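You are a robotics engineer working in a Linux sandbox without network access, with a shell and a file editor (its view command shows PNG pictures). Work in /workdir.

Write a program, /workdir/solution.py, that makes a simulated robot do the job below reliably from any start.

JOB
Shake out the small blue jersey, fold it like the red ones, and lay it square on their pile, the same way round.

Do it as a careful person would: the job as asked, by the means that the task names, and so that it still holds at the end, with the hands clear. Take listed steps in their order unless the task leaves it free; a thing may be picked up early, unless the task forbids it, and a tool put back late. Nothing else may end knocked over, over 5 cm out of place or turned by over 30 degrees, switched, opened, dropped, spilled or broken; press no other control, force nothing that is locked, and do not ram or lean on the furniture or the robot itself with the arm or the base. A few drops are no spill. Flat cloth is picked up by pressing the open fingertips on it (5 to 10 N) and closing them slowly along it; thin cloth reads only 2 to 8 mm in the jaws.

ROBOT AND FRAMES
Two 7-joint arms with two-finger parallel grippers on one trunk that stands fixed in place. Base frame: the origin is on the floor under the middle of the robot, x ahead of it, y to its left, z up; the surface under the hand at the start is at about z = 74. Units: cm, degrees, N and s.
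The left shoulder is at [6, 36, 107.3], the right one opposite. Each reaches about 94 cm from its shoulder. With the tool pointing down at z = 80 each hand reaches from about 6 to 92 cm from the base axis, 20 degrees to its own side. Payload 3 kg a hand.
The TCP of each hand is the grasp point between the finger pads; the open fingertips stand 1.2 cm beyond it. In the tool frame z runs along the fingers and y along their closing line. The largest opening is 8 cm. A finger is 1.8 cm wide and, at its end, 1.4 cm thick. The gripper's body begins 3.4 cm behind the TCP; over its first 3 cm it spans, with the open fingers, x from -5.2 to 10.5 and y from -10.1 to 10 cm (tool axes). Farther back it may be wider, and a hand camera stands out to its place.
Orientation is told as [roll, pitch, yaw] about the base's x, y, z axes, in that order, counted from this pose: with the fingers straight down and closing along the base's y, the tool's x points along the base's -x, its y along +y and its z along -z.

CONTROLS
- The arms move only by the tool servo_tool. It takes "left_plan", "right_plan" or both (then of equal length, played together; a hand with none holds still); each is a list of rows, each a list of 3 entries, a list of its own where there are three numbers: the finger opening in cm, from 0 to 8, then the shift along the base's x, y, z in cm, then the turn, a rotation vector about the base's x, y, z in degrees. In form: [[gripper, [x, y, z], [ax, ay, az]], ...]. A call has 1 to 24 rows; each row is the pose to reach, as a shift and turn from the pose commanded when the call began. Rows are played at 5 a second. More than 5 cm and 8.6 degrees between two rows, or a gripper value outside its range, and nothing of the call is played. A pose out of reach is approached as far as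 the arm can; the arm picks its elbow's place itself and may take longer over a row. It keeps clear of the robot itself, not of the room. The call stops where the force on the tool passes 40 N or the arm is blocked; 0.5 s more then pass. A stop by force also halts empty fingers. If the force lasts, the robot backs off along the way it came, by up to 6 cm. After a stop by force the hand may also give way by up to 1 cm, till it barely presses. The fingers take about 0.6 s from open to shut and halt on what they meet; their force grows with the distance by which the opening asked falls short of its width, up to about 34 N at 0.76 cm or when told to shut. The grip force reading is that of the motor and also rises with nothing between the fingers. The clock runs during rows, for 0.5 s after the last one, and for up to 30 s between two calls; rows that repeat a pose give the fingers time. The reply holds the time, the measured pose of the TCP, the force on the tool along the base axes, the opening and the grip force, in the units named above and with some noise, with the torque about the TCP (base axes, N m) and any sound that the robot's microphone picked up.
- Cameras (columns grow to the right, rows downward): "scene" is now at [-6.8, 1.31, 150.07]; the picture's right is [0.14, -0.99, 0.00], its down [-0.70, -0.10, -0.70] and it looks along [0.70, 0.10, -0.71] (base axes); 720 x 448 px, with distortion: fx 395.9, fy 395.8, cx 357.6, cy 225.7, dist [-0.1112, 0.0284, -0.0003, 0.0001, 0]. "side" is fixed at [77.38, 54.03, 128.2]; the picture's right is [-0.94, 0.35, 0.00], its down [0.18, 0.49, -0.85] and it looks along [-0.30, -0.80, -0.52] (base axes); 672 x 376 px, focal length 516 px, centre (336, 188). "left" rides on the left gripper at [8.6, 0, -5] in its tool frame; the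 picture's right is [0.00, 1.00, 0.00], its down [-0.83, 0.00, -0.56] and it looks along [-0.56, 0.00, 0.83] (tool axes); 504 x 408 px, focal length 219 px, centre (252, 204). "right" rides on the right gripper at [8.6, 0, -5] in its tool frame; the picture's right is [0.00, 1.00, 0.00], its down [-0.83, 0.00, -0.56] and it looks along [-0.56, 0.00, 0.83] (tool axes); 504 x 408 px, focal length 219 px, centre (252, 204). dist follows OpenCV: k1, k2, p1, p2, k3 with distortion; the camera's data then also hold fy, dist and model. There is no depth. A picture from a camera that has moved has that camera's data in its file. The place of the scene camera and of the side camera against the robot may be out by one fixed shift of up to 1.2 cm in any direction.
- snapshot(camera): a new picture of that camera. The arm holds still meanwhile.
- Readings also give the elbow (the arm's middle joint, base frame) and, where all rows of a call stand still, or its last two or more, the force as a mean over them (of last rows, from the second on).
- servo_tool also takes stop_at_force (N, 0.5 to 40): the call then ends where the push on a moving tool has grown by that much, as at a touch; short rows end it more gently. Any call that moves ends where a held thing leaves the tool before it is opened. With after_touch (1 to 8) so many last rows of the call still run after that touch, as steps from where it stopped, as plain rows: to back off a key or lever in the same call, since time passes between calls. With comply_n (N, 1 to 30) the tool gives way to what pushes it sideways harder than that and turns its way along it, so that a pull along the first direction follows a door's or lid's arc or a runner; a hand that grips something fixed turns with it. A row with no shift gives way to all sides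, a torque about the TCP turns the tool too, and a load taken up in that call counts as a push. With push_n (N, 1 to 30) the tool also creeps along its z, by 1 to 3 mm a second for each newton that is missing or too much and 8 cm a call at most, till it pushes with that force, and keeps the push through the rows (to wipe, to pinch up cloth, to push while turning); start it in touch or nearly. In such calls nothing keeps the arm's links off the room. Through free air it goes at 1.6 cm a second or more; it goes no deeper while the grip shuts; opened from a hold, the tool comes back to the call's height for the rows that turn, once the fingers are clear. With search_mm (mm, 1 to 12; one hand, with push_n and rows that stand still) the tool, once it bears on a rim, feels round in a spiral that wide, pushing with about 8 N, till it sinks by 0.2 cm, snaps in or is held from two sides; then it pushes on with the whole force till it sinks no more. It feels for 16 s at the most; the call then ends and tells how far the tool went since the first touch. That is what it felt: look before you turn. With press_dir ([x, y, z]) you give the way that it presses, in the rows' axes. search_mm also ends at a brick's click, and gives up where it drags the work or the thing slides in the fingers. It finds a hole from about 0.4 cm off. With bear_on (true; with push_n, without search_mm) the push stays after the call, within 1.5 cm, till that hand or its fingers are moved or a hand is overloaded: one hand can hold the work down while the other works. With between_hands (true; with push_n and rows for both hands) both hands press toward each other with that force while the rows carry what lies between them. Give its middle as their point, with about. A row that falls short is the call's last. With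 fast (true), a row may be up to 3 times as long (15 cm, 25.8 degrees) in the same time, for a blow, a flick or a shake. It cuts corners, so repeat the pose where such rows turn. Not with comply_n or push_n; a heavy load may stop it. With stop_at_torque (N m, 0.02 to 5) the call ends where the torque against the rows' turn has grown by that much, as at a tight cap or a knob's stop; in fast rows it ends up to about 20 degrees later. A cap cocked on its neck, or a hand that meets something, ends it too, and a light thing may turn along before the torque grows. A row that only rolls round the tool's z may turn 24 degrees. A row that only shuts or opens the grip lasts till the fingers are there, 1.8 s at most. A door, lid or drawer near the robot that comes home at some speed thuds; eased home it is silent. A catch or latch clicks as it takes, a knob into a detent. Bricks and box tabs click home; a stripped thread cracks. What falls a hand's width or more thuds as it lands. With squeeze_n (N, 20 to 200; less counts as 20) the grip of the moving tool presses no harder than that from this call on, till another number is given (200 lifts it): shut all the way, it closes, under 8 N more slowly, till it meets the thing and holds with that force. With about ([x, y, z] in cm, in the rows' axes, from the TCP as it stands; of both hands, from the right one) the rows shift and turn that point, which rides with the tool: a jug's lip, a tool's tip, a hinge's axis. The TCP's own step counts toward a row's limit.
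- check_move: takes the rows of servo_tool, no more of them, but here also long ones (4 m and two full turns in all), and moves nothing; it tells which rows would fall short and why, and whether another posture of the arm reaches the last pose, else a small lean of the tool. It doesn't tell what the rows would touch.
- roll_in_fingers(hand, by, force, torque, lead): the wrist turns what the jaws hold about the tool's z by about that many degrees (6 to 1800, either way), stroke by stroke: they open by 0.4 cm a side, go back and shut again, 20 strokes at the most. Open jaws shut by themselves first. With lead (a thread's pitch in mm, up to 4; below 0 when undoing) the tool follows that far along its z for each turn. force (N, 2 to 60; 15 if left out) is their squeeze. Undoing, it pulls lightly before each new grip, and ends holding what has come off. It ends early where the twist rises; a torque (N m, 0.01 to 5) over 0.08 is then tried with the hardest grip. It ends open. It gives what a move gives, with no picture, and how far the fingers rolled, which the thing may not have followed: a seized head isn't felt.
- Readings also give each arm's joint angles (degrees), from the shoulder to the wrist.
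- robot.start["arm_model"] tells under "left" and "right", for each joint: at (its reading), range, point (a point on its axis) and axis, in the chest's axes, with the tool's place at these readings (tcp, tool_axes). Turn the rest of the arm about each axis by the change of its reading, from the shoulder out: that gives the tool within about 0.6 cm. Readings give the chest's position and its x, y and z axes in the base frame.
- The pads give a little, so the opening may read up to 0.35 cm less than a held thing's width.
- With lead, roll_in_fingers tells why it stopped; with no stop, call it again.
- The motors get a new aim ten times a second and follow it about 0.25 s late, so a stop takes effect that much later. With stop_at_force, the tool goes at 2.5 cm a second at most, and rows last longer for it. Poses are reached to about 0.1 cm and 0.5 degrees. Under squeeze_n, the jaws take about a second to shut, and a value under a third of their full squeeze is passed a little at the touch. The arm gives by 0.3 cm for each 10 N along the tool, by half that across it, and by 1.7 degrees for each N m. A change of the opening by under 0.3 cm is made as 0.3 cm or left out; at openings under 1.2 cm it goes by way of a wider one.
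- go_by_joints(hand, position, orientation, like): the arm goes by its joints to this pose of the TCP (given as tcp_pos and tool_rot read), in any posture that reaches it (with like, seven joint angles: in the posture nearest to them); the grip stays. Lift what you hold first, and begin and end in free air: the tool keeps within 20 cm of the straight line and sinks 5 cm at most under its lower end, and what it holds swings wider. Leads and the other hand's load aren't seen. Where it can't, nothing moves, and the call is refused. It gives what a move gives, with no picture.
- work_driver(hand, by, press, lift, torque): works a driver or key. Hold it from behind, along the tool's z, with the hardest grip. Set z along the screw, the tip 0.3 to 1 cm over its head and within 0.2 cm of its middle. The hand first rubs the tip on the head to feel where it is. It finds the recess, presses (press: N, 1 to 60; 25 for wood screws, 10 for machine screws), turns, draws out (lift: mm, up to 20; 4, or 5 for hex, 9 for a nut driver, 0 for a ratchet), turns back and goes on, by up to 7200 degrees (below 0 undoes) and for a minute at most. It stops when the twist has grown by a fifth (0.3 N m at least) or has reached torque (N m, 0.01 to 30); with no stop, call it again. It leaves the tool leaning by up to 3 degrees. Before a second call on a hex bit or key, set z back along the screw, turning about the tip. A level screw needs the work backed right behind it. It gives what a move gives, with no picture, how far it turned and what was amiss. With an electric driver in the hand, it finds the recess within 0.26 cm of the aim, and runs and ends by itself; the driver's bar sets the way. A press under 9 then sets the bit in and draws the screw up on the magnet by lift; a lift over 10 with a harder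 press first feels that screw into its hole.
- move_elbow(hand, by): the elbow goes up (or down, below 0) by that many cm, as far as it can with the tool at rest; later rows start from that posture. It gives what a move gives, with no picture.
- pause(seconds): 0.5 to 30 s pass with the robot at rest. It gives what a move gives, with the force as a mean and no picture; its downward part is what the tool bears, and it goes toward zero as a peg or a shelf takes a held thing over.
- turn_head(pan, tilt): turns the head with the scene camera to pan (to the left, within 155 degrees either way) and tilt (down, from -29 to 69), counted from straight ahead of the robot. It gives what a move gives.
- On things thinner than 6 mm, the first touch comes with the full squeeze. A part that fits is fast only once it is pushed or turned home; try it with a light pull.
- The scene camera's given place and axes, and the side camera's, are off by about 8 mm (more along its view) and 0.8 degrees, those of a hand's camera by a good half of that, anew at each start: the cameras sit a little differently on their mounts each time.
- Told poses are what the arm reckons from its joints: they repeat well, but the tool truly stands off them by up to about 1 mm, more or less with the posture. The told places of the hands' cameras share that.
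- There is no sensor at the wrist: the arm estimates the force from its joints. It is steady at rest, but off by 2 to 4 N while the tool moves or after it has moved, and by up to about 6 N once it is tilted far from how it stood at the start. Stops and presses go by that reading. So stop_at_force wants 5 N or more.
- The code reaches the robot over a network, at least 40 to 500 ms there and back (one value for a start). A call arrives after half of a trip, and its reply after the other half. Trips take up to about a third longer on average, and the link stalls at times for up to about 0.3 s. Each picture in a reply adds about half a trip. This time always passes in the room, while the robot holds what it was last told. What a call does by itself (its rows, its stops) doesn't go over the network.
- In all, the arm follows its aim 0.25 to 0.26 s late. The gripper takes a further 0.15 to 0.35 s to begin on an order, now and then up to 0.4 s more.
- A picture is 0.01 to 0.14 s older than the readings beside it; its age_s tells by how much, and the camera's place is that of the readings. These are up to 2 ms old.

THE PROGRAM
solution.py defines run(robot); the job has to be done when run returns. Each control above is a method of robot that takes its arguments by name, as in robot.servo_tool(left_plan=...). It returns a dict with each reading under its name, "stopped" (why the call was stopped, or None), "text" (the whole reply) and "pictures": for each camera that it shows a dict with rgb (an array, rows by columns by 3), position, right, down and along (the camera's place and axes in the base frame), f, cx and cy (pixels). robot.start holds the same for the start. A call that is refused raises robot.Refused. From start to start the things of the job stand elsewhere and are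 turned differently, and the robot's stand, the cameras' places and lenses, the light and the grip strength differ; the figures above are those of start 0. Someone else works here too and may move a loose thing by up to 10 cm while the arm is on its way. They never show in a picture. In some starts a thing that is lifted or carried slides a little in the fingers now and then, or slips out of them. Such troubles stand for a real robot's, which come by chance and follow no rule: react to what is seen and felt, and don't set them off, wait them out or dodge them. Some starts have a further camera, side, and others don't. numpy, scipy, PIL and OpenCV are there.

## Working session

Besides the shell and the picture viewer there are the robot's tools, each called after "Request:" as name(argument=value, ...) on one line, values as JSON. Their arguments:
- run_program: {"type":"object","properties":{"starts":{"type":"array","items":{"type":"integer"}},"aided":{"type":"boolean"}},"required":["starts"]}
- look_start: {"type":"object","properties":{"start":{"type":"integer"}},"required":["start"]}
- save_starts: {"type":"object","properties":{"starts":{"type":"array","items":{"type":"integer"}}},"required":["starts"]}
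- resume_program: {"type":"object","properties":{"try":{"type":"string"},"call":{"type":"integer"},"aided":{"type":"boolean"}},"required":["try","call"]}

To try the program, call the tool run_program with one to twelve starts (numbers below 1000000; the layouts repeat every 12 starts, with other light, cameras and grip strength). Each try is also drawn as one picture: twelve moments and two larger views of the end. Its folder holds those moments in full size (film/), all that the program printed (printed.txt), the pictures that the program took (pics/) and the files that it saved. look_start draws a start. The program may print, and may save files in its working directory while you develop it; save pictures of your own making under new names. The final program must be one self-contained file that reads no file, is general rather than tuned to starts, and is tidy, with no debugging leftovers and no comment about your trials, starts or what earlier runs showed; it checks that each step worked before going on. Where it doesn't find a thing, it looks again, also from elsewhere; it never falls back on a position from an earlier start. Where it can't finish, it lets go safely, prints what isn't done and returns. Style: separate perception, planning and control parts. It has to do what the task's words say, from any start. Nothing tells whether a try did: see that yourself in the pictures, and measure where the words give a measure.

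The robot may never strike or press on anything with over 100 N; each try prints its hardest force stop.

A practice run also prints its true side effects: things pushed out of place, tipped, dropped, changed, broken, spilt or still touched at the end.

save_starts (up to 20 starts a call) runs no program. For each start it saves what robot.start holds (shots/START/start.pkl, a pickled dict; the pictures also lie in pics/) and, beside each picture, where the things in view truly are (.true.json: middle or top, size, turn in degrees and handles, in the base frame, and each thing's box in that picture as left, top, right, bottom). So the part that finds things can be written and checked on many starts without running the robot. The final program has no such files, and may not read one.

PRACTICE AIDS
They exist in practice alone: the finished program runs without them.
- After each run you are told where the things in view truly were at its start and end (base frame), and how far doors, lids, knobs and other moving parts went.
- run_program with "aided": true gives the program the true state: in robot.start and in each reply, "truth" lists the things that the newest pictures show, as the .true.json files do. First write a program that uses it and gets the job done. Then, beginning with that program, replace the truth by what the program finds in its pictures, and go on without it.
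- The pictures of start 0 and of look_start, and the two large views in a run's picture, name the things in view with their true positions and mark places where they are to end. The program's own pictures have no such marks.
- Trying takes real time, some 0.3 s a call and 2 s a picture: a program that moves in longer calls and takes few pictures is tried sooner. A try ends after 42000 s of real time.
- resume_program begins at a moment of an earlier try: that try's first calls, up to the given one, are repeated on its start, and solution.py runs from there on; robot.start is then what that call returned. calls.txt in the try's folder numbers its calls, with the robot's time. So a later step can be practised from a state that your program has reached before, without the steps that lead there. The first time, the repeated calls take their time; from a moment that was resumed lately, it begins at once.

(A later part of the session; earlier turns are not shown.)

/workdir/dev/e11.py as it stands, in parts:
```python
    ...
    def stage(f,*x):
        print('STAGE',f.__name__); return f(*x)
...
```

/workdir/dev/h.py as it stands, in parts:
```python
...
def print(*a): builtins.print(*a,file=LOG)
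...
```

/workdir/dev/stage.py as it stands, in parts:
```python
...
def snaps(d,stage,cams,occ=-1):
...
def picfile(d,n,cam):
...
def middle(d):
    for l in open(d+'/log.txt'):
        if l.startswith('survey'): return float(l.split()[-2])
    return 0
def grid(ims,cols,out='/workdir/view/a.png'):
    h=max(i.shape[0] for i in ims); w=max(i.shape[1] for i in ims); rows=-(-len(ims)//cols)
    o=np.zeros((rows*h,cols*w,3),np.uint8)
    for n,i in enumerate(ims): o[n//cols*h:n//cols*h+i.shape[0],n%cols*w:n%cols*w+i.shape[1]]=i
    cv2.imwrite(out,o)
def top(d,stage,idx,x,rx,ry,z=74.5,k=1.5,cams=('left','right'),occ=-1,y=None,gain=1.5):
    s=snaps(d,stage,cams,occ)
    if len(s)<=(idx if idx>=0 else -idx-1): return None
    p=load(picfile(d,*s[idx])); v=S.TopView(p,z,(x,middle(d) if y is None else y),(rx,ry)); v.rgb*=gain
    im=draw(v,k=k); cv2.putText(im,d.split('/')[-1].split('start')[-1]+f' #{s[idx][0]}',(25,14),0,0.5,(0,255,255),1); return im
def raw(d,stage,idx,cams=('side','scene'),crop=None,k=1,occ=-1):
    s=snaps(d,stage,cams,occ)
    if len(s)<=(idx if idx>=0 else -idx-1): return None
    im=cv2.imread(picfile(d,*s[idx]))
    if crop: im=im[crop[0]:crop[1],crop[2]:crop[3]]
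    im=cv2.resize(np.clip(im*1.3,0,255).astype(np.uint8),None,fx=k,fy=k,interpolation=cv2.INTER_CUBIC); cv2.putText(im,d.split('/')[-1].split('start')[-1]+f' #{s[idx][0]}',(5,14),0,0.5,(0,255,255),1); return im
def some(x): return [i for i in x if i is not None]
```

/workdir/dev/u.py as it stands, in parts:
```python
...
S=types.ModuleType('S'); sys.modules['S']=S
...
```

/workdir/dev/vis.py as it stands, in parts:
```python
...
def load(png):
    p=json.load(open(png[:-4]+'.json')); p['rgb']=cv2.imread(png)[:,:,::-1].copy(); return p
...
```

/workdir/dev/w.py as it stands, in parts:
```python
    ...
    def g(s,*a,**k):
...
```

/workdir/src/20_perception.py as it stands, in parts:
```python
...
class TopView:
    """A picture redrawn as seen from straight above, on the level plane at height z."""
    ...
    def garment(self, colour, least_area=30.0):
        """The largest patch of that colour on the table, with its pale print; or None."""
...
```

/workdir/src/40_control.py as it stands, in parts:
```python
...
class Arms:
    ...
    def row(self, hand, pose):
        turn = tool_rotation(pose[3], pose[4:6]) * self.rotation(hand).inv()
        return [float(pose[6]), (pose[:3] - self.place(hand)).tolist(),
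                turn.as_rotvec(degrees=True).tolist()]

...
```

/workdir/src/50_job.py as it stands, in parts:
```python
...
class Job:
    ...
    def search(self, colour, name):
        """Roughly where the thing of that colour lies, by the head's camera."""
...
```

View /workdir/view/a.png

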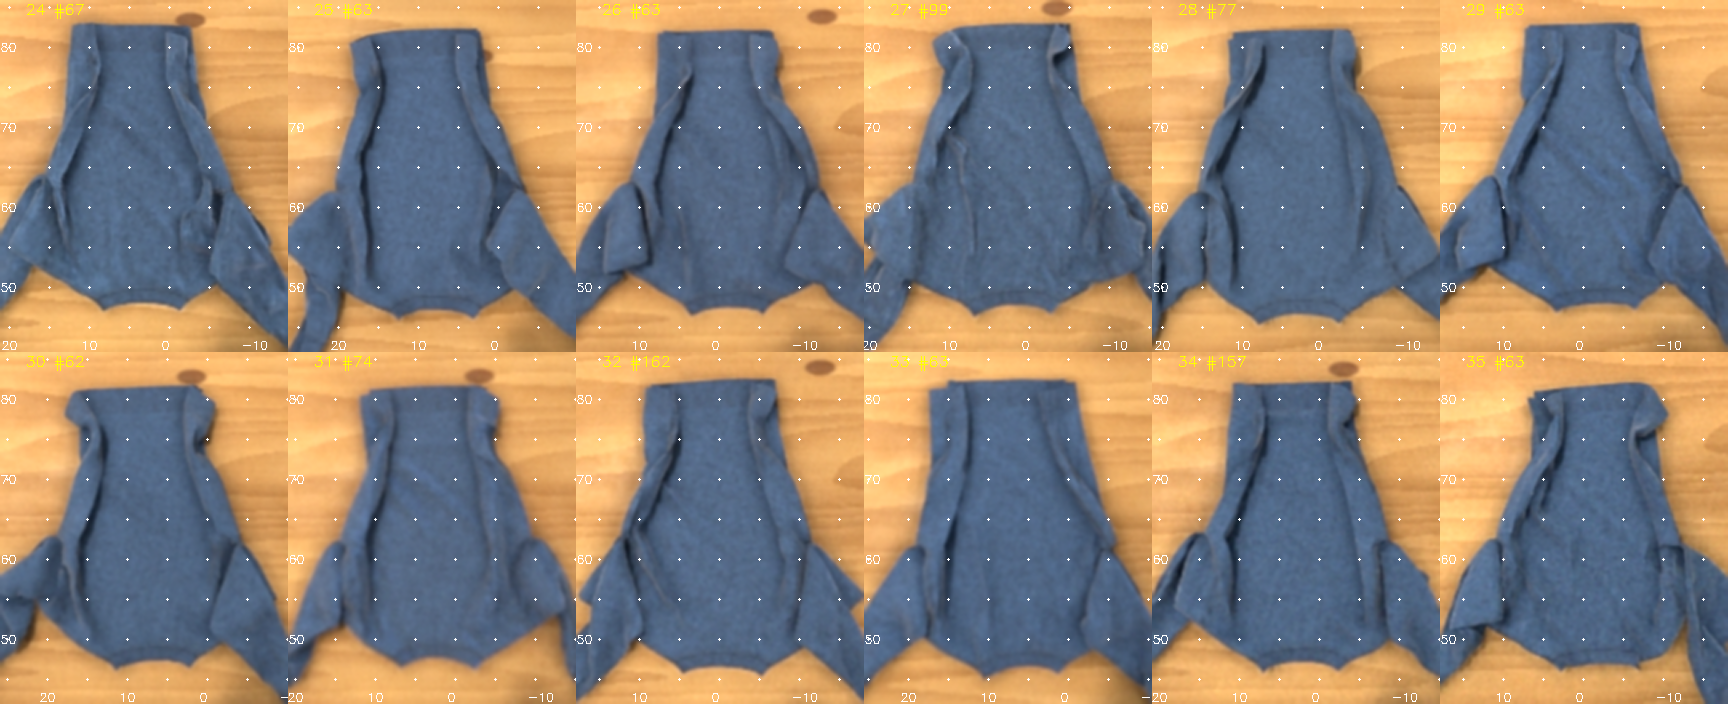

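View /workdir/view/b.png

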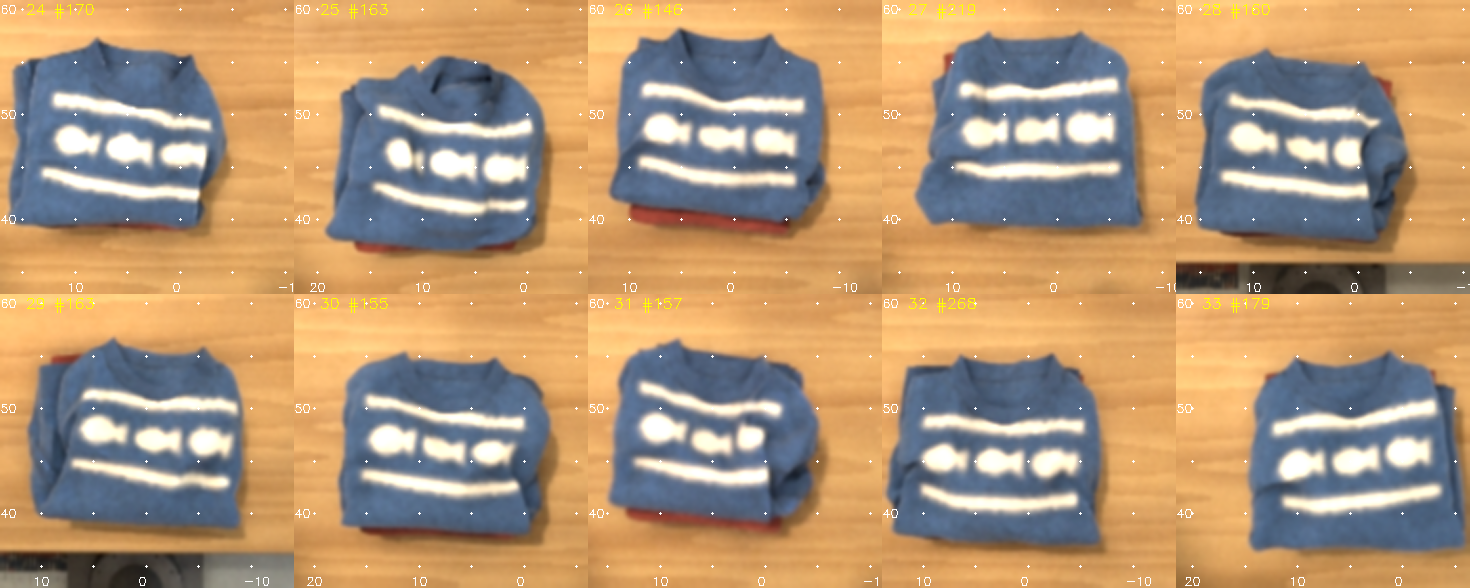

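```bash
cd /workdir; cat > /tmp/t8.py <<'E'
import re,numpy as np
for k in range(24,36):
    L=[l for l in open(f'/workdir/keep/019/{k}/log.txt')]
    out=[];st=''
    for i,l in enumerate(L):
        if l.startswith('STAGE'): st=l.split()[1][:9]
        if 'changed by as much' in l or ('limit at' in l and l.startswith('  #')):
            m=re.search(r'([LR]) \[([^\]]*)\] \[[^\]]*\] F\[([^\]]*)\] w([\d.]+) g([\d.]+) J\[([^\]]*)\]',l); z=m[2].split()[2]; f=m[3].split()[2]
            n=re.search(r'n=(\d+)',l)[1]
            nx=L[i+1]; m2=re.search(m[1]+r' \[([^\]]*)\] \[[^\]]*\] F\[([^\]]*)\] w([\d.]+) g([\d.]+)',nx)
            out.append(f"{st}:{m[1]} z{z} F{f}"+('!' if 'limit' in l else '')+(f" >z{m2[1].split()[2]} F{m2[2].split()[2]} w{m2[3]} g{m2[4]}" if m2 and 'changed' not in nx else ''))
    if k in (24,26,32,34): print(k,*out,sep='\n   ')
E
python3 /tmp/t8.py | head -100; cat keep/019/34/calls.txt | sed -n 80,86p | cut -c1-400
```

```text
24
   take_cuff:R z75.8 F1.5 >z75.7 F4.5 w0.82 g11.9
   take_cuff:L z75.5 F-0.6 >z75.5 F2.7 w0.33 g39.5
   lay_flat:L z75.5 F1.7
   lay_flat:R z75.6 F-0.2 >z75.5 F3.3 w0.33 g17.1
   lay_flat:L z75.5 F1.5 >z75.5 F2.3 w0.33 g28.6
   tuck:R z75.6 F-0.2 >z75.5 F4.4 w0.4 g8.9
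   tuck:L z75.5 F0.3 >z75.5 F3.2 w0.23 g38.7
   fold_slee:L z75.2 F-0.9 >z75.2 F3.8 w0.4 g39.3
   fold_slee:R z75.5 F1.1 >z75.4 F5.6 w0.4 g38.7
   tuck:L z75.8 F1. >z75.8 F4.9 w0.33 g8.9
   tuck:L z75.8 F0. >z75.8 F4.2 w0.63 g20.5
   fold_in_h:L z75.6 F1.2
   fold_in_h:R z75.7 F2.6 >z75.7 F7.4 w0.2 g38.9
   see_packe:L z76.1 F0.7
   see_packe:R z76.5 F2.9 >z76.6 F6.7 w0.59 g39.1
   see_packe:L z81.9 F0.5 >z89.8 F-2. w4.03 g0.0
   put_aside:L z81.8 F1.5 >z81.6 F3. w0.59 g31.4
   take_cuff:L z76.5 F1.3 >z76.4 F4.9 w0.79 g6.8
   take_cuff:R z75.5 F2.2 >z75.5 F3.5 w0.49 g5.2
   take_cuff:L z76. F1.9 >z75.9 F3.9 w0.76 g9.1
   lay_flat:L z75.5 F-0.7
   lay_flat:R z75.5 F3. >z75.5 F5. w0.36 g9.9
26
   take_cuff:R z75.8 F3.3 >z75.8 F6.1 w0.9 g12.6
   take_cuff:L z75.5 F2.2 >z75.5 F4. w0.35 g39.2
   lay_flat:L z75.5 F0.4
   lay_flat:R z75.5 F1.8 >z75.5 F4.1 w0.33 g15.8
   tuck:R z75.5 F2.3 >z75.5 F4.3 w0.4 g10.6
   tuck:L z75.5 F0.8 >z75.5 F2.3 w0.28 g39.0
   fold_slee:L z75.6 F1.9 >z75.5 F5.2 w0.33 g39.1
   fold_slee:R z75.4 F1.5 >z75.4 F6.2 w0.4 g39.0
   fold_in_h:L z75.7 F0.7
   fold_in_h:R z75.8 F1.3 >z75.7 F5.9 w0.38 g5.6
   see_packe:L z77.1 F0.5
   see_packe:R z76.8 F0.5 >z76.7 F2.4 w0.7 g39.3
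   see_packe:L z81.9 F2.5 >z89.7 F-1.5 w4.0 g0.0
32
   take_cuff:R z75.6 F1.7 >z75.5 F3.7 w0.63 g24.0
   take_cuff:L z75.5 F0.6 >z75.5 F4.2 w0.36 g24.0
   lay_flat:L z75.5 F2.
   lay_flat:R z75.5 F2.4 >z75.4 F5.7 w0.26 g8.6
   take_cuff:L z75.4 F2.4 >z75.4 F7. w0.68 g4.1
   take_cuff:R z75.4 F2. >z75.4 F5. w0.68 g3.7
   lay_flat:L z75.5 F1.8
   lay_flat:R z75.5 F1.9 >z75.4 F4.3 w0.38 g6.5
   tuck:R z75.4 F0.3 >z75.4 F2.8 w0.32 g7.3
   tuck:L z75.5 F2.1 >z75.5 F5. w0.26 g23.6
   fold_slee:L z75.2 F1.6! >z75.2 F3.4 w0.46 g24.4
   fold_slee:L z75.2 F3.4!
   take_cuff:L z75.2 F0.8 >z75.2 F6.1 w0.45 g23.9
   take_cuff:R z75.4 F1.9 >z75.4 F4.6 w0.48 g24.6
   lay_flat:L z75.5 F2.1
   lay_flat:R z75.5 F2.7 >z75.4 F4.7 w0.4 g5.3
   tuck:R z75.5 F0.7 >z75.5 F3.3 w0.39 g9.2
   tuck:L z75.5 F2.4 >z75.5 F3.9 w0.24 g24.1
   fold_slee:L z75.5 F3.7 >z75.5 F6.3 w0.69 g2.8
   fold_slee:R z75.4 F4.6 >z75.4 F7.2 w0.65 g4.4
   tuck:L z75.8 F3.9 >z75.7 F5.7 w0.36 g24.0
   tuck:L z75.7 F2.5 >z75.7 F5.7 w0.38 g24.1
   fold_in_h:L z75.6 F1.7
   fold_in_h:R z75.8 F2.9 >z75.7 F3.7 w0.32 g2.4
   see_packe:L z76.1 F4.3
   see_packe:R z76.1 F1.9 >z76.1 F5.6 w0.82 g23.7
   see_packe:L z81.8 F3.4 >z89.7 F-0.5 w4.0 g0.0
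34
   take_cuff:R z75.9 F3.7 >z75.8 F5. w0.61 g40.2
   take_cuff:L z75.5 F3.1 >z75.4 F5.7 w0.38 g12.6
   lay_flat:L z75.5 F2.6
   lay_flat:R z75.5 F2.4 >z75.4 F4.2 w0.32 g12.7
   tuck:R z75.5 F3.2 >z75.5 F6.3 w0.38 g14.5
   tuck:L z75.5 F2.4 >z75.5 F4.6 w0.22 g40.3
   fold_slee:L z75.5 F3. >z75.5 F5.6 w0.35 g40.2
   fold_slee:R z75.2 F0.3 >z75.2 F0.3 w0.42 g40.3
   fold_slee:R z75.2 F0.3!
   take_cuff:R z75.2 F0.4! >z75.2 F0.8 w0.42 g39.9
   take_cuff:R z75.2 F0.8!
   take_cuff:R z75.2 F2.8 >z75.2 F8.3 w0.42 g39.9
   take_cuff:L z75.5 F1.8 >z75.4 F5.5 w0.42 g40.0
   lay_flat:L z75.5 F2.4
   lay_flat:R z75.4 F3.7 >z75.4 F5.5 w0.35 g12.0
   tuck:R z75.4 F1.9 >z75.4 F4. w0.32 g8.0
   tuck:L z75.5 F2.1 >z75.5 F4.4 w0.19 g40.1
   fold_slee:L z75.2 F-0.2 >z75.3 F0.7 w1.66 g2.9
   fold_slee:L z75.3 F0.7!
80 164.9 s servo_tool
81 166.5 s servo_tool
82 168.6 s servo_tool
83 170.6 s servo_tool
84 172.2 s servo_tool
85 174.7 s servo_tool
86 177.2 s servo_tool
```

```bash
cd /workdir; cat > /tmp/t7.py <<'E'
exec(open('/workdir/dev/stage.py').read())
ims=[]
for k in (25,27,29,26):
    d=f'/workdir/keep/019/{k}'
    st=[l.split()[1] for l in open(d+'/log.txt') if l.startswith('STAGE')]
    n=st.count('fold_sleeve'); row=[]
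    for occ in (n-2,n-1):
        s=snaps(d,'fold_sleeve',('side',),occ); print(k,s)
        for i in (0,1,len(s)-1): row.append(raw(d,'fold_sleeve',i,('side',),crop=(40,376,130,560),k=0.68,occ=occ))
    ims+=row
grid(some(ims),6)
E
python3 /tmp/t7.py
```

```text
25 [(70, 'side'), (72, 'side'), (75, 'side'), (78, 'side'), (81, 'side')]
25 [(89, 'side'), (91, 'side'), (94, 'side'), (97, 'side'), (100, 'side')]
27 [(106, 'side'), (108, 'side'), (111, 'side')]
27 [(119, 'side'), (121, 'side'), (124, 'side'), (127, 'side'), (130, 'side')]
29 [(70, 'side'), (72, 'side'), (75, 'side'), (78, 'side')]
29 [(86, 'side'), (88, 'side'), (91, 'side'), (94, 'side')]
26 [(70, 'side'), (72, 'side'), (75, 'side'), (78, 'side'), (81, 'side')]
26 [(89, 'side'), (91, 'side'), (94, 'side'), (97, 'side')]
```

View /workdir/view/a.png

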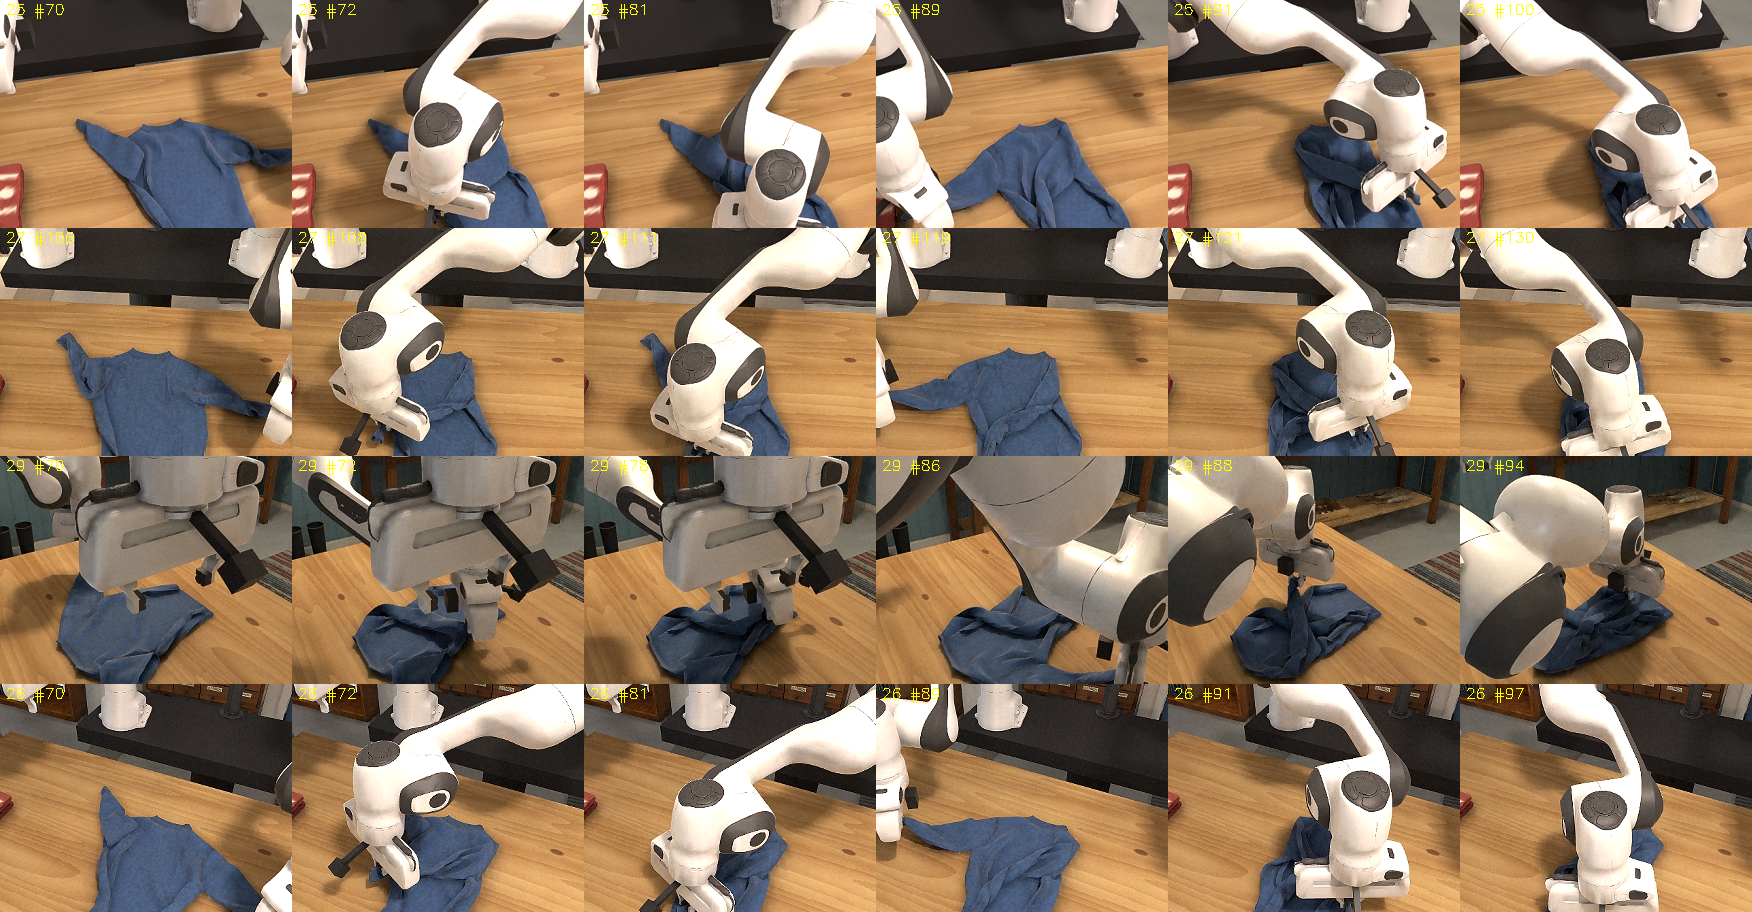

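```bash
cd /workdir; ls keep/019/32/film; for k in $(seq 24 35); do echo $k $(grep 'blue' keep/019/$k/log.txt | tail -1 | cut -c1-420); done; tail -22 keep/019/35/log.txt | grep -v '^       ' | cut -c1-330
```

```text
00_0s.png
01_19s.png
02_66s.png
03_83s.png
04_123s.png
05_156s.png
06_222s.png
07_269s.png
08_320s.png
09_344s.png
10_452s.png
11_503s.png
24 blue jersey {'centre': [58.9, 3.1, 74.6], 'corners': [[80.9, -8.3, 74.2], [81.1, 14.9, 74.2], [40.7, 21.6, 75.1], [42.9, -16.7, 74.6]], 'top_z': 76.7, 'own_corners': [[42.4, 21.1, 74.5], [40.8, -13.4, 74.7], [50.8, -12.4, 75.5], [50.6, 17.3, 76.4]], 'lies_open': 0.79, 'neck': [46.7, 2.4, 74.3]}
25 blue jersey {'centre': [63.1, -34.9, 80.7], 'corners': [[70.7, -25.5, 78.5], [56.1, -25.6, 80.8], [57.6, -44.5, 80.7], [71.0, -43.8, 80.1]], 'top_z': 83.7, 'own_corners': [[69.7, -38.6, 80.5], [65.6, -29.5, 79.6], [65.0, -41.9, 79.5], [69.6, -32.2, 79.7]], 'lies_open': 0.23, 'neck': [74.1, -35.9, 80.3]}
26 blue jersey {'centre': [68.7, -49.5, 80.7], 'corners': [[76.8, -58.4, 80.7], [78.0, -41.0, 79.7], [62.3, -39.8, 80.7], [62.2, -58.6, 80.0]], 'top_z': 83.6, 'own_corners': [[75.3, -53.0, 80.5], [74.0, -43.8, 80.4], [74.3, -54.1, 81.0], [71.8, -45.0, 81.1]], 'lies_open': 0.23, 'neck': [78.5, -49.3, 79.7]}
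27 blue jersey {'centre': [66.9, -41.1, 80.6], 'corners': [[76.9, -48.4, 79.5], [76.8, -33.9, 80.6], [59.7, -32.1, 80.8], [60.3, -51.0, 81.1]], 'top_z': 83.3, 'own_corners': [[71.5, -48.2, 80.7], [72.3, -38.2, 79.7], [72.5, -44.7, 80.2], [68.6, -34.9, 82.0]], 'lies_open': 0.24, 'neck': [77.9, -41.0, 78.9]}
28 blue jersey {'centre': [72.8, -39.2, 80.7], 'corners': [[83.6, -45.0, 79.3], [82.3, -31.2, 79.6], [66.6, -30.3, 81.2], [66.8, -47.2, 80.7]], 'top_z': 83.7, 'own_corners': [[76.9, -41.8, 79.7], [77.1, -35.2, 80.4], [71.7, -47.2, 80.5], [78.0, -33.9, 80.3]], 'lies_open': 0.22, 'neck': [83.3, -40.0, 79.3]}
29 blue jersey {'centre': [71.8, -51.8, 80.5], 'corners': [[80.2, -41.0, 78.3], [65.9, -41.4, 80.3], [65.9, -61.4, 80.4], [80.7, -60.4, 79.2]], 'top_z': 83.3, 'own_corners': [[76.9, -57.7, 80.8], [76.4, -46.5, 79.7], [74.1, -57.8, 80.7], [74.7, -47.0, 80.1]], 'lies_open': 0.25, 'neck': [82.0, -53.1, 79.3]}
30 blue jersey {'centre': [67.3, -35.1, 80.5], 'corners': [[76.3, -26.6, 79.9], [60.8, -26.0, 81.3], [60.6, -44.0, 81.4], [75.3, -45.9, 77.9]], 'top_z': 83.4, 'own_corners': [[72.0, -38.1, 80.2], [70.7, -30.2, 79.7], [69.1, -43.2, 80.5], [73.3, -29.9, 80.3]], 'lies_open': 0.24, 'neck': [77.4, -35.7, 79.7]}
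31 blue jersey {'centre': [67.4, -39.6, 80.7], 'corners': [[76.3, -47.7, 79.7], [77.0, -31.6, 79.5], [61.6, -30.1, 80.7], [61.9, -48.5, 80.3]], 'top_z': 84.1, 'own_corners': [[71.4, -46.1, 81.2], [74.5, -37.0, 80.0], [67.1, -49.2, 80.4], [70.1, -32.2, 80.7]], 'lies_open': 0.22, 'neck': [76.5, -39.9, 79.8]}
32 blue jersey {'centre': [67.0, -49.8, 80.6], 'corners': [[76.5, -57.5, 79.8], [76.3, -40.9, 79.4], [60.3, -40.6, 80.1], [60.2, -59.5, 80.7]], 'top_z': 83.6, 'own_corners': [[75.0, -53.4, 80.8], [72.6, -43.2, 80.2], [70.4, -53.4, 80.9], [70.5, -46.8, 80.5]], 'lies_open': 0.23, 'neck': [76.7, -50.4, 80.0]}
33 blue jersey {'centre': [61.9, -35.9, 80.5], 'corners': [[70.0, -45.9, 78.6], [71.1, -28.1, 79.3], [54.8, -26.8, 81.4], [54.9, -45.7, 80.0]], 'top_z': 83.4, 'own_corners': [[67.7, -42.4, 80.5], [68.9, -33.6, 80.2], [66.1, -37.0, 79.8], [65.7, -31.2, 81.1]], 'lies_open': 0.24, 'neck': [72.2, -34.8, 79.4]}
34 blue jersey {'centre': [59.8, 2.5, 74.8], 'corners': [[82.3, -4.1, 74.2], [81.8, 10.6, 75.0], [43.7, 26.0, 74.6], [41.7, -20.0, 74.8]], 'top_z': 77.0, 'own_corners': [[43.5, 24.5, 74.6], [44.1, -18.8, 75.1], [53.7, -12.3, 74.1], [53.3, 16.8, 75.1]], 'lies_open': 0.63, 'neck': [46.8, 2.1, 74.2]}
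35 blue jersey {'centre': [52.2, 37.5, 88.2], 'corners': [[58.6, 34.4, 77.2], [54.0, 43.4, 86.1], [44.6, 40.9, 83.7], [49.3, 27.3, 75.5]], 'top_z': 102.0, 'own_corners': [[52.1, 38.3, 98.1], [55.1, 38.1, 93.7], [49.1, 34.8, 90.9], [47.7, 36.0, 78.2]], 'lies_open': 0.12, 'neck': [48.4, 32.3, 75.2]}
  #145 t=274.9 r=7702 n=20 L [ 51.9  40.1 114.1] [ -0.  -0. -90.] F[1.5 0.4 0.2] w0.81 g11.0 J[ -28.  -19.   20.  127.    7.   71. -101.] E[  5.  32. 140.] 
  #146 t=276.8 r=7752 n=6 R [ 47.6  12.1 100.4] [   0.   20. -180.] F[-1.8 -1.9  0.2] w8.01 g0.1 J[  30.   15.   23.  114.  -32.   44. -107.] E[ 18. -25. 136.] 
  #147 snap right
  #148 t=279.0 r=7806 n=6 R [ 52. -30. 106.] [-0. -0. 90.] F[-1.6  0.1 -0.8] w8.01 g0.1 J[  4. -14.   3. 136.   1.  58. -83.] E[  7. -35. 140.] 
  #149 t=283.6 r=7915 n=20 L [ 51.9  40.1 101. ] [ -0.   0. -90.] F[1.2 0.3 0.7] w0.81 g11.4 J[ -29.  -11.   24.  140.    6.   51. -100.] E[  9.  34. 140.] 
  #150 t=285.6 r=7961 n=6 R [ 47.7  12.  100.4] [ -0.  20. 180.] F[-1.3 -2.1 -0.8] w8.01 g0.1 J[  29.   15.   24.  114.  -32.   43. -106.] E[ 18. -26. 136.] 
  #151 snap right
  -> trail [End(tip=array([50.2, 27.5]), inward=array([0.3, 1. ])), False]
  #152 t=287.9 r=8009 n=7 R [50.9 29.8 84. ] [ 0. -4. 73.] F[-1.9 -0.6  2.3] w3.46 g0.1 J[ 49.  62.  12.  56. -11.  59. -14.] E[ 26. -11. 115.] 
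  #153 t=288.9 r=8028 n=2 R [51.  29.9 76.8] [ 0. -4. 73.] F[-1.7 -1.3 -0.4] w3.46 g0.2 J[ 50.  71.  11.  50. -11.  55. -14.] E[ 26. -10. 110.] 
  #154 t=290.3 r=8056 n=5 R [51.  29.9 75.7] [-0. -5. 73.] F[-2.1 -1.4  1.7] w3.46 g0.0 J[ 50.  72.  11.  50. -11.  54. -14.] E[ 26. -10. 109.] stopped in row 4 (right hand): the force on the tool changed by as much as was asked; the commanded pose now lies on the row's line, as far along as t
  #155 t=293.1 r=8119 n=2 R [50.9 29.9 75.7] [-0. -5. 73.] F[-1.1  0.8  4.2] w0.34 g35.4 J[ 50.  72.  11.  52. -11.  53. -14.] E[ 26. -10. 109.] 
  #156 t=295.5 r=8172 n=3 L [52.  40.2 92. ] [ -0.   0. -90.] F[-0.4 -0.1  1.5] w4.0 g0.0 J[-29.  -0.  24. 144.   0.  36. -95.] E[ 14.  37. 139.] 
  #157 t=296.7 r=8195 n=3 L [ 52.  36. 106.] [ -0.   0. -90.] F[-0.2  0.3  1. ] w4.0 g0.1 J[-25. -16.  24. 136.   7.  59. -95.] E[  6.  32. 140.] 
  #158 t=297.7 r=8218 n=24 R [50.9 29.9 82.4] [-0. -5. 73.] F[-1.9 -0.2 -0.1] w0.34 g35.2 J[ 49.  64.  12.  56. -11.  56. -14.] E[ 26. -11. 114.] 
Setback: the right hand fell short of [ 52. -20. 130.].
STAGE clear_up 
  #159 t=299.1 r=8244 n=5 L [ 52.  36. 106.] [ -0.   0. -90.] F[0.7 0.4 1.1] w4.0 g0.0 J[-25. -16.  24. 136.   7.  59. -95.] E[  6.  32. 140.] R [50.9 29.9 82.4] [-0. -5. 73.] F[-1.3  0.   0. ] w4.03 g0.0 J[ 49.  64.  12.  56. -11.  56. -14.] E[ 26. -11. 114.] 
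Not done: the jersey is not folded on the pile in its place, as the right hand fell short of [51. 30. 96.].
  #160 t=300.1 r=8256 n=5 L [ 52.  36. 106.] [ -0.   0. -90.] F[0.7 0.5 1. ] w4.0 g0.0 J[-25. -16.  24. 136.   7.  59. -95.] E[  6.  32. 140.] R [50.9 29.9 82.4] [-0. -5. 73.] F[-1.5  0.  -0.1] w4.03 g0.0 J[ 49.  64.  12.  56. -11.  56. -14.] E[ 26. -11. 114.] 
```

View /workdir/keep/019/32/film.png

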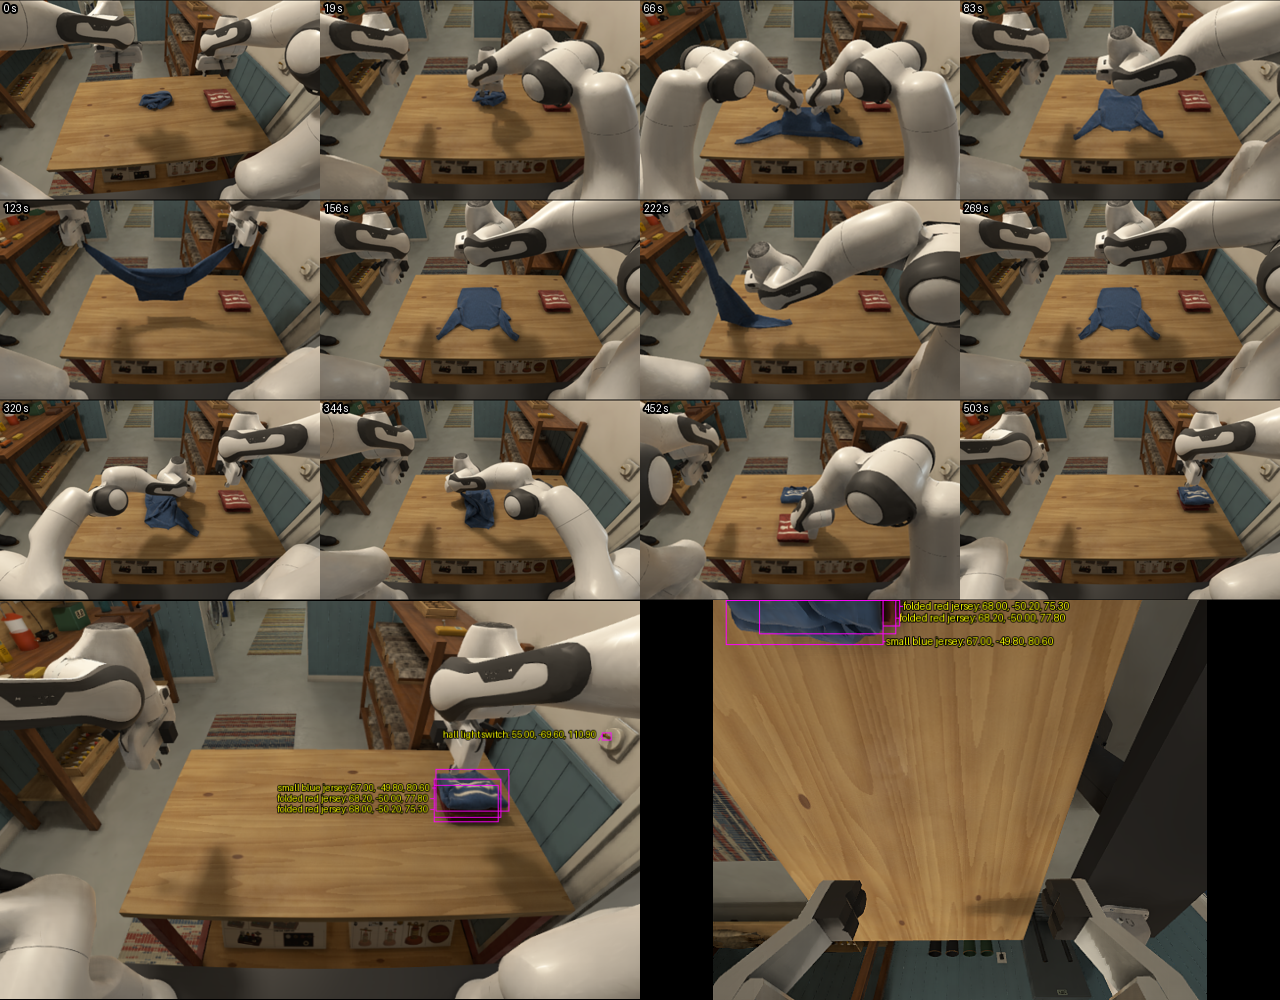

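```bash
cd /workdir; cat > /tmp/t9.py <<'E'
exec(open('/workdir/dev/stage.py').read())
ims=[]
lab={12:'27.5 across',13:'30.5 across',14:'after29 along',15:'30.5 along',16:'after26',17:'21+33',18:'after29',19:'29',20:'27.5',21:'27.5 along',22:'21+33 along',23:'25.5'}
for r,ks in (('014',range(12,24)),('019',[24,25,26,27,28,29,30,31,32,33,35])):
  for k in ks:
    d=f'/workdir/keep/{r}/{k}'; m=middle(d)
    s=snaps(d,'trim_sides',('left','right')); v=S.TopView(load(picfile(d,*s[0])),74.8,(64,m)); pts=v.xy[v.garment(S.is_blue)]
    x0=np.percentile(pts[:,0],0.1); w=[np.ptp(pts[np.abs(pts[:,0]-x0-u)<.6,1]) for u in range(4,33,2)]
    print(k,lab.get(k,'').ljust(14),np.array(w),'L',round(np.ptp(pts[:,0]),1))
    if r=='014': ims.append(top(d,'trim_sides',0,62,22,16,z=74.8,k=1.8,gain=1.25))
grid(ims,6)
E
python3 /tmp/t9.py
```

```text
12 27.5 across    [18.2 19.  18.2 16.4 15.8 16.4 17.  17.6 17.8 17.6 17.8 18.6 18.6 19.6 18.4] L 35.2
13 30.5 across    [17.6 17.8 17.2 16.2 16.2 16.6 16.8 17.  17.  17.  16.8 16.4 16.2 15.8 15.4] L 35.8
14 after29 along  [17.8 18.4 18.4 18.4 18.4 19.  19.2 19.4 19.6 19.6 19.4 18.6 17.8 17.6 17.6] L 35.8
15 30.5 along     [17.6 17.4 17.4 17.4 17.6 17.6 17.8 17.8 18.2 18.4 18.6 18.2 16.8 16.  15.2] L 35.2
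16 after26        [18.  18.4 18.8 18.4 17.4 17.4 17.6 18.2 18.8 19.  18.6 18.2 19.6 21.2 23.4] L 36.2
17 21+33          [15.8 16.  16.  15.6 15.4 16.  16.4 17.8 18.8 19.4 20.6 21.4 22.4 22.6 22.2] L 35.6
18 after29        [15.2 15.8 16.4 17.  16.8 17.4 18.4 18.6 18.6 18.2 17.8 17.  17.8 16.6 14.2] L 35.2
19 29             [19.  19.2 17.8 16.4 15.6 15.8 16.4 16.6 16.6 16.6 16.8 16.6 16.4 15.6 15. ] L 36.2
20 27.5           [18.8 18.6 17.  15.6 15.  15.6 16.2 17.  17.2 17.4 17.2 16.6 16.2 15.2 14.4] L 36.0
21 27.5 along     [17.8 17.4 17.4 17.2 17.  17.2 17.6 17.8 18.2 18.  17.8 17.6 17.2 16.4 15.6] L 37.2
22 21+33 along    [17.2 17.2 17.  17.4 17.2 17.6 18.6 19.6 20.4 20.4 19.8 20.6 21.4 21.2 21.8] L 35.0
23 25.5           [17.8 17.6 16.6 15.6 16.  16.4 16.6 16.6 17.  17.  16.8 16.8 16.2 17.2 18. ] L 35.0
24                [18.  18.2 17.6 16.4 15.2 15.2 16.8 18.2 18.4 17.8 17.6 17.2 16.4 15.6 15. ] L 34.6
25                [17.  17.2 17.4 16.8 16.8 17.2 17.4 18.6 19.2 19.4 19.2 19.4 19.4 19.2 18.8] L 35.6
26                [17.4 17.4 17.  16.6 16.2 16.2 16.6 17.6 18.2 19.  18.4 16.8 16.  15.4 15.2] L 34.2
27                [16.4 16.6 16.6 17.4 17.6 18.8 20.  21.  22.  23.  22.6 21.8 21.2 20.8 19.8] L 35.4
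28                [18.2 19.  18.2 16.8 15.2 15.2 15.8 16.4 16.6 17.4 17.8 17.2 16.4 15.4 14.8] L 35.8
29                [15.4 17.4 17.4 16.6 15.6 15.2 16.  17.  18.2 18.8 19.2 19.4 19.2 18.2 16.8] L 35.2
30                [17.8 17.4 16.8 16.2 16.2 16.2 16.4 17.  18.2 19.  19.  19.4 19.8 20.6 20.8] L 34.6
31                [16.8 17.4 17.2 16.  14.  13.8 14.8 16.  16.6 17.4 17.2 16.6 16.2 16.4 16.4] L 33.8
32                [17.4 17.  17.  16.6 16.6 17.6 18.4 19.  19.4 19.2 18.6 17.8 17.4 17.  16.6] L 35.8
33                [16.  15.8 16.6 17.  17.4 18.  19.2 19.8 20.6 20.8 20.4 19.6 19.  18.6 18.2] L 36.4
35                [17.  17.4 17.4 17.2 17.  17.4 17.8 18.4 18.4 18.4 18.2 17.8 16.2 15.2 16.2] L 35.2
```

View /workdir/view/a.png

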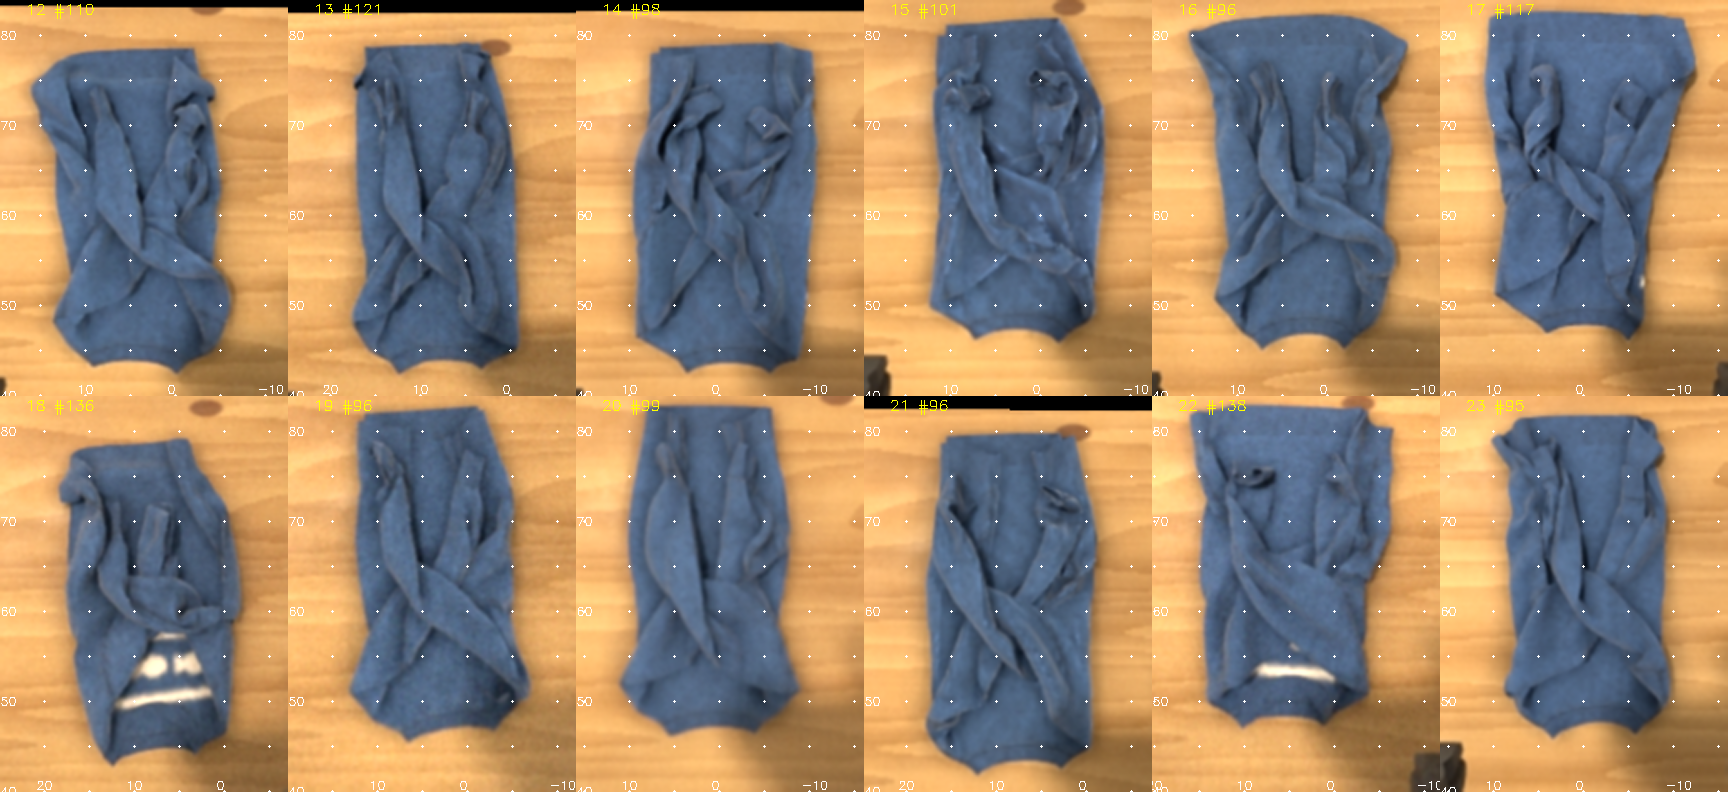

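```bash
cd /workdir; cat > /tmp/t7.py <<'E'
exec(open('/workdir/dev/stage.py').read())
ims=[];ims2=[]
for k in (24,28,32,35,25,27,29,33,26,30,31,34):
    d=f'/workdir/keep/019/{k}'
    ims.append(top(d,'see_flat',0,74,11,17,z=74.3,k=2.3,gain=1.3,occ=0 if k in (24,35) else -1))
    ims2.append(top(d,'see_packet',0,74,13,14,z=75.6,k=2.1,gain=1.2,occ=0))
grid(some(ims),4); grid(some(ims2),6,'/workdir/view/b.png')
E
python3 /tmp/t7.py; for k in 24 26 28 30 31 32 33; do echo $k; grep -A14 'STAGE fold_sleeve' keep/019/$k/log.txt | grep -v '^       ' | head -0; python3 - <<E
import re
L=open('/workdir/keep/019/$k/log.txt').read().split('STAGE')
for b in L:
    if b.startswith(' fold_sleeve'):
        o=[];last=None
        for l in b.splitlines():
            m=re.match(r'  #\d+ t=\S+ r=\S+ n=\d+ [LR] \[([^\]]*)\]',l)
            if m: last=m[1].split()
            if l.startswith('  edge'): o.append((last[1],l.split()[-1]))
        print('  ',b.split()[1],o)
E
done
```

```text
24
   left [('-6.6', '9.8'), ('-9.3', '8.8'), ('-10.5', '8.2')]
   right [('13.5', '9.8'), ('16.4', '8.2')]
26
   left [('-10.8', '9.5'), ('-13.', '8.5'), ('-13.4', '8.3')]
   right [('9.2', '9.5'), ('11.5', '8.3')]
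28
   left [('-6.9', '10.1'), ('-10.1', '8.4'), ('-10.7', '8.2')]
   right [('13.', '10.0'), ('16.3', '7.8')]
30
   left [('-2.8', '9.9'), ('-6.', '8.7'), ('-7.1', '8.3')]
   right [('17.2', '9.1'), ('19.4', '7.7')]
31
   left [('-7.3', '9.3'), ('-9.2', '8.3')]
   right [('12.7', '9.9'), ('15.9', '8.7'), ('17.3', '7.9')]
32
   left []
   left [('-10.3', '10.2'), ('-13.5', '9.0'), ('-14.9', '8.2')]
   right [('9.8', '8.8'), ('10.8', '8.6'), ('11.7', '8.2')]
33
   left [('-3.', '9.0'), ('-4.5', '8.3')]
   right [('16.9', '9.1'), ('18.9', '8.4'), ('19.8', '8.2'), ('20.4', '7.8')]
```

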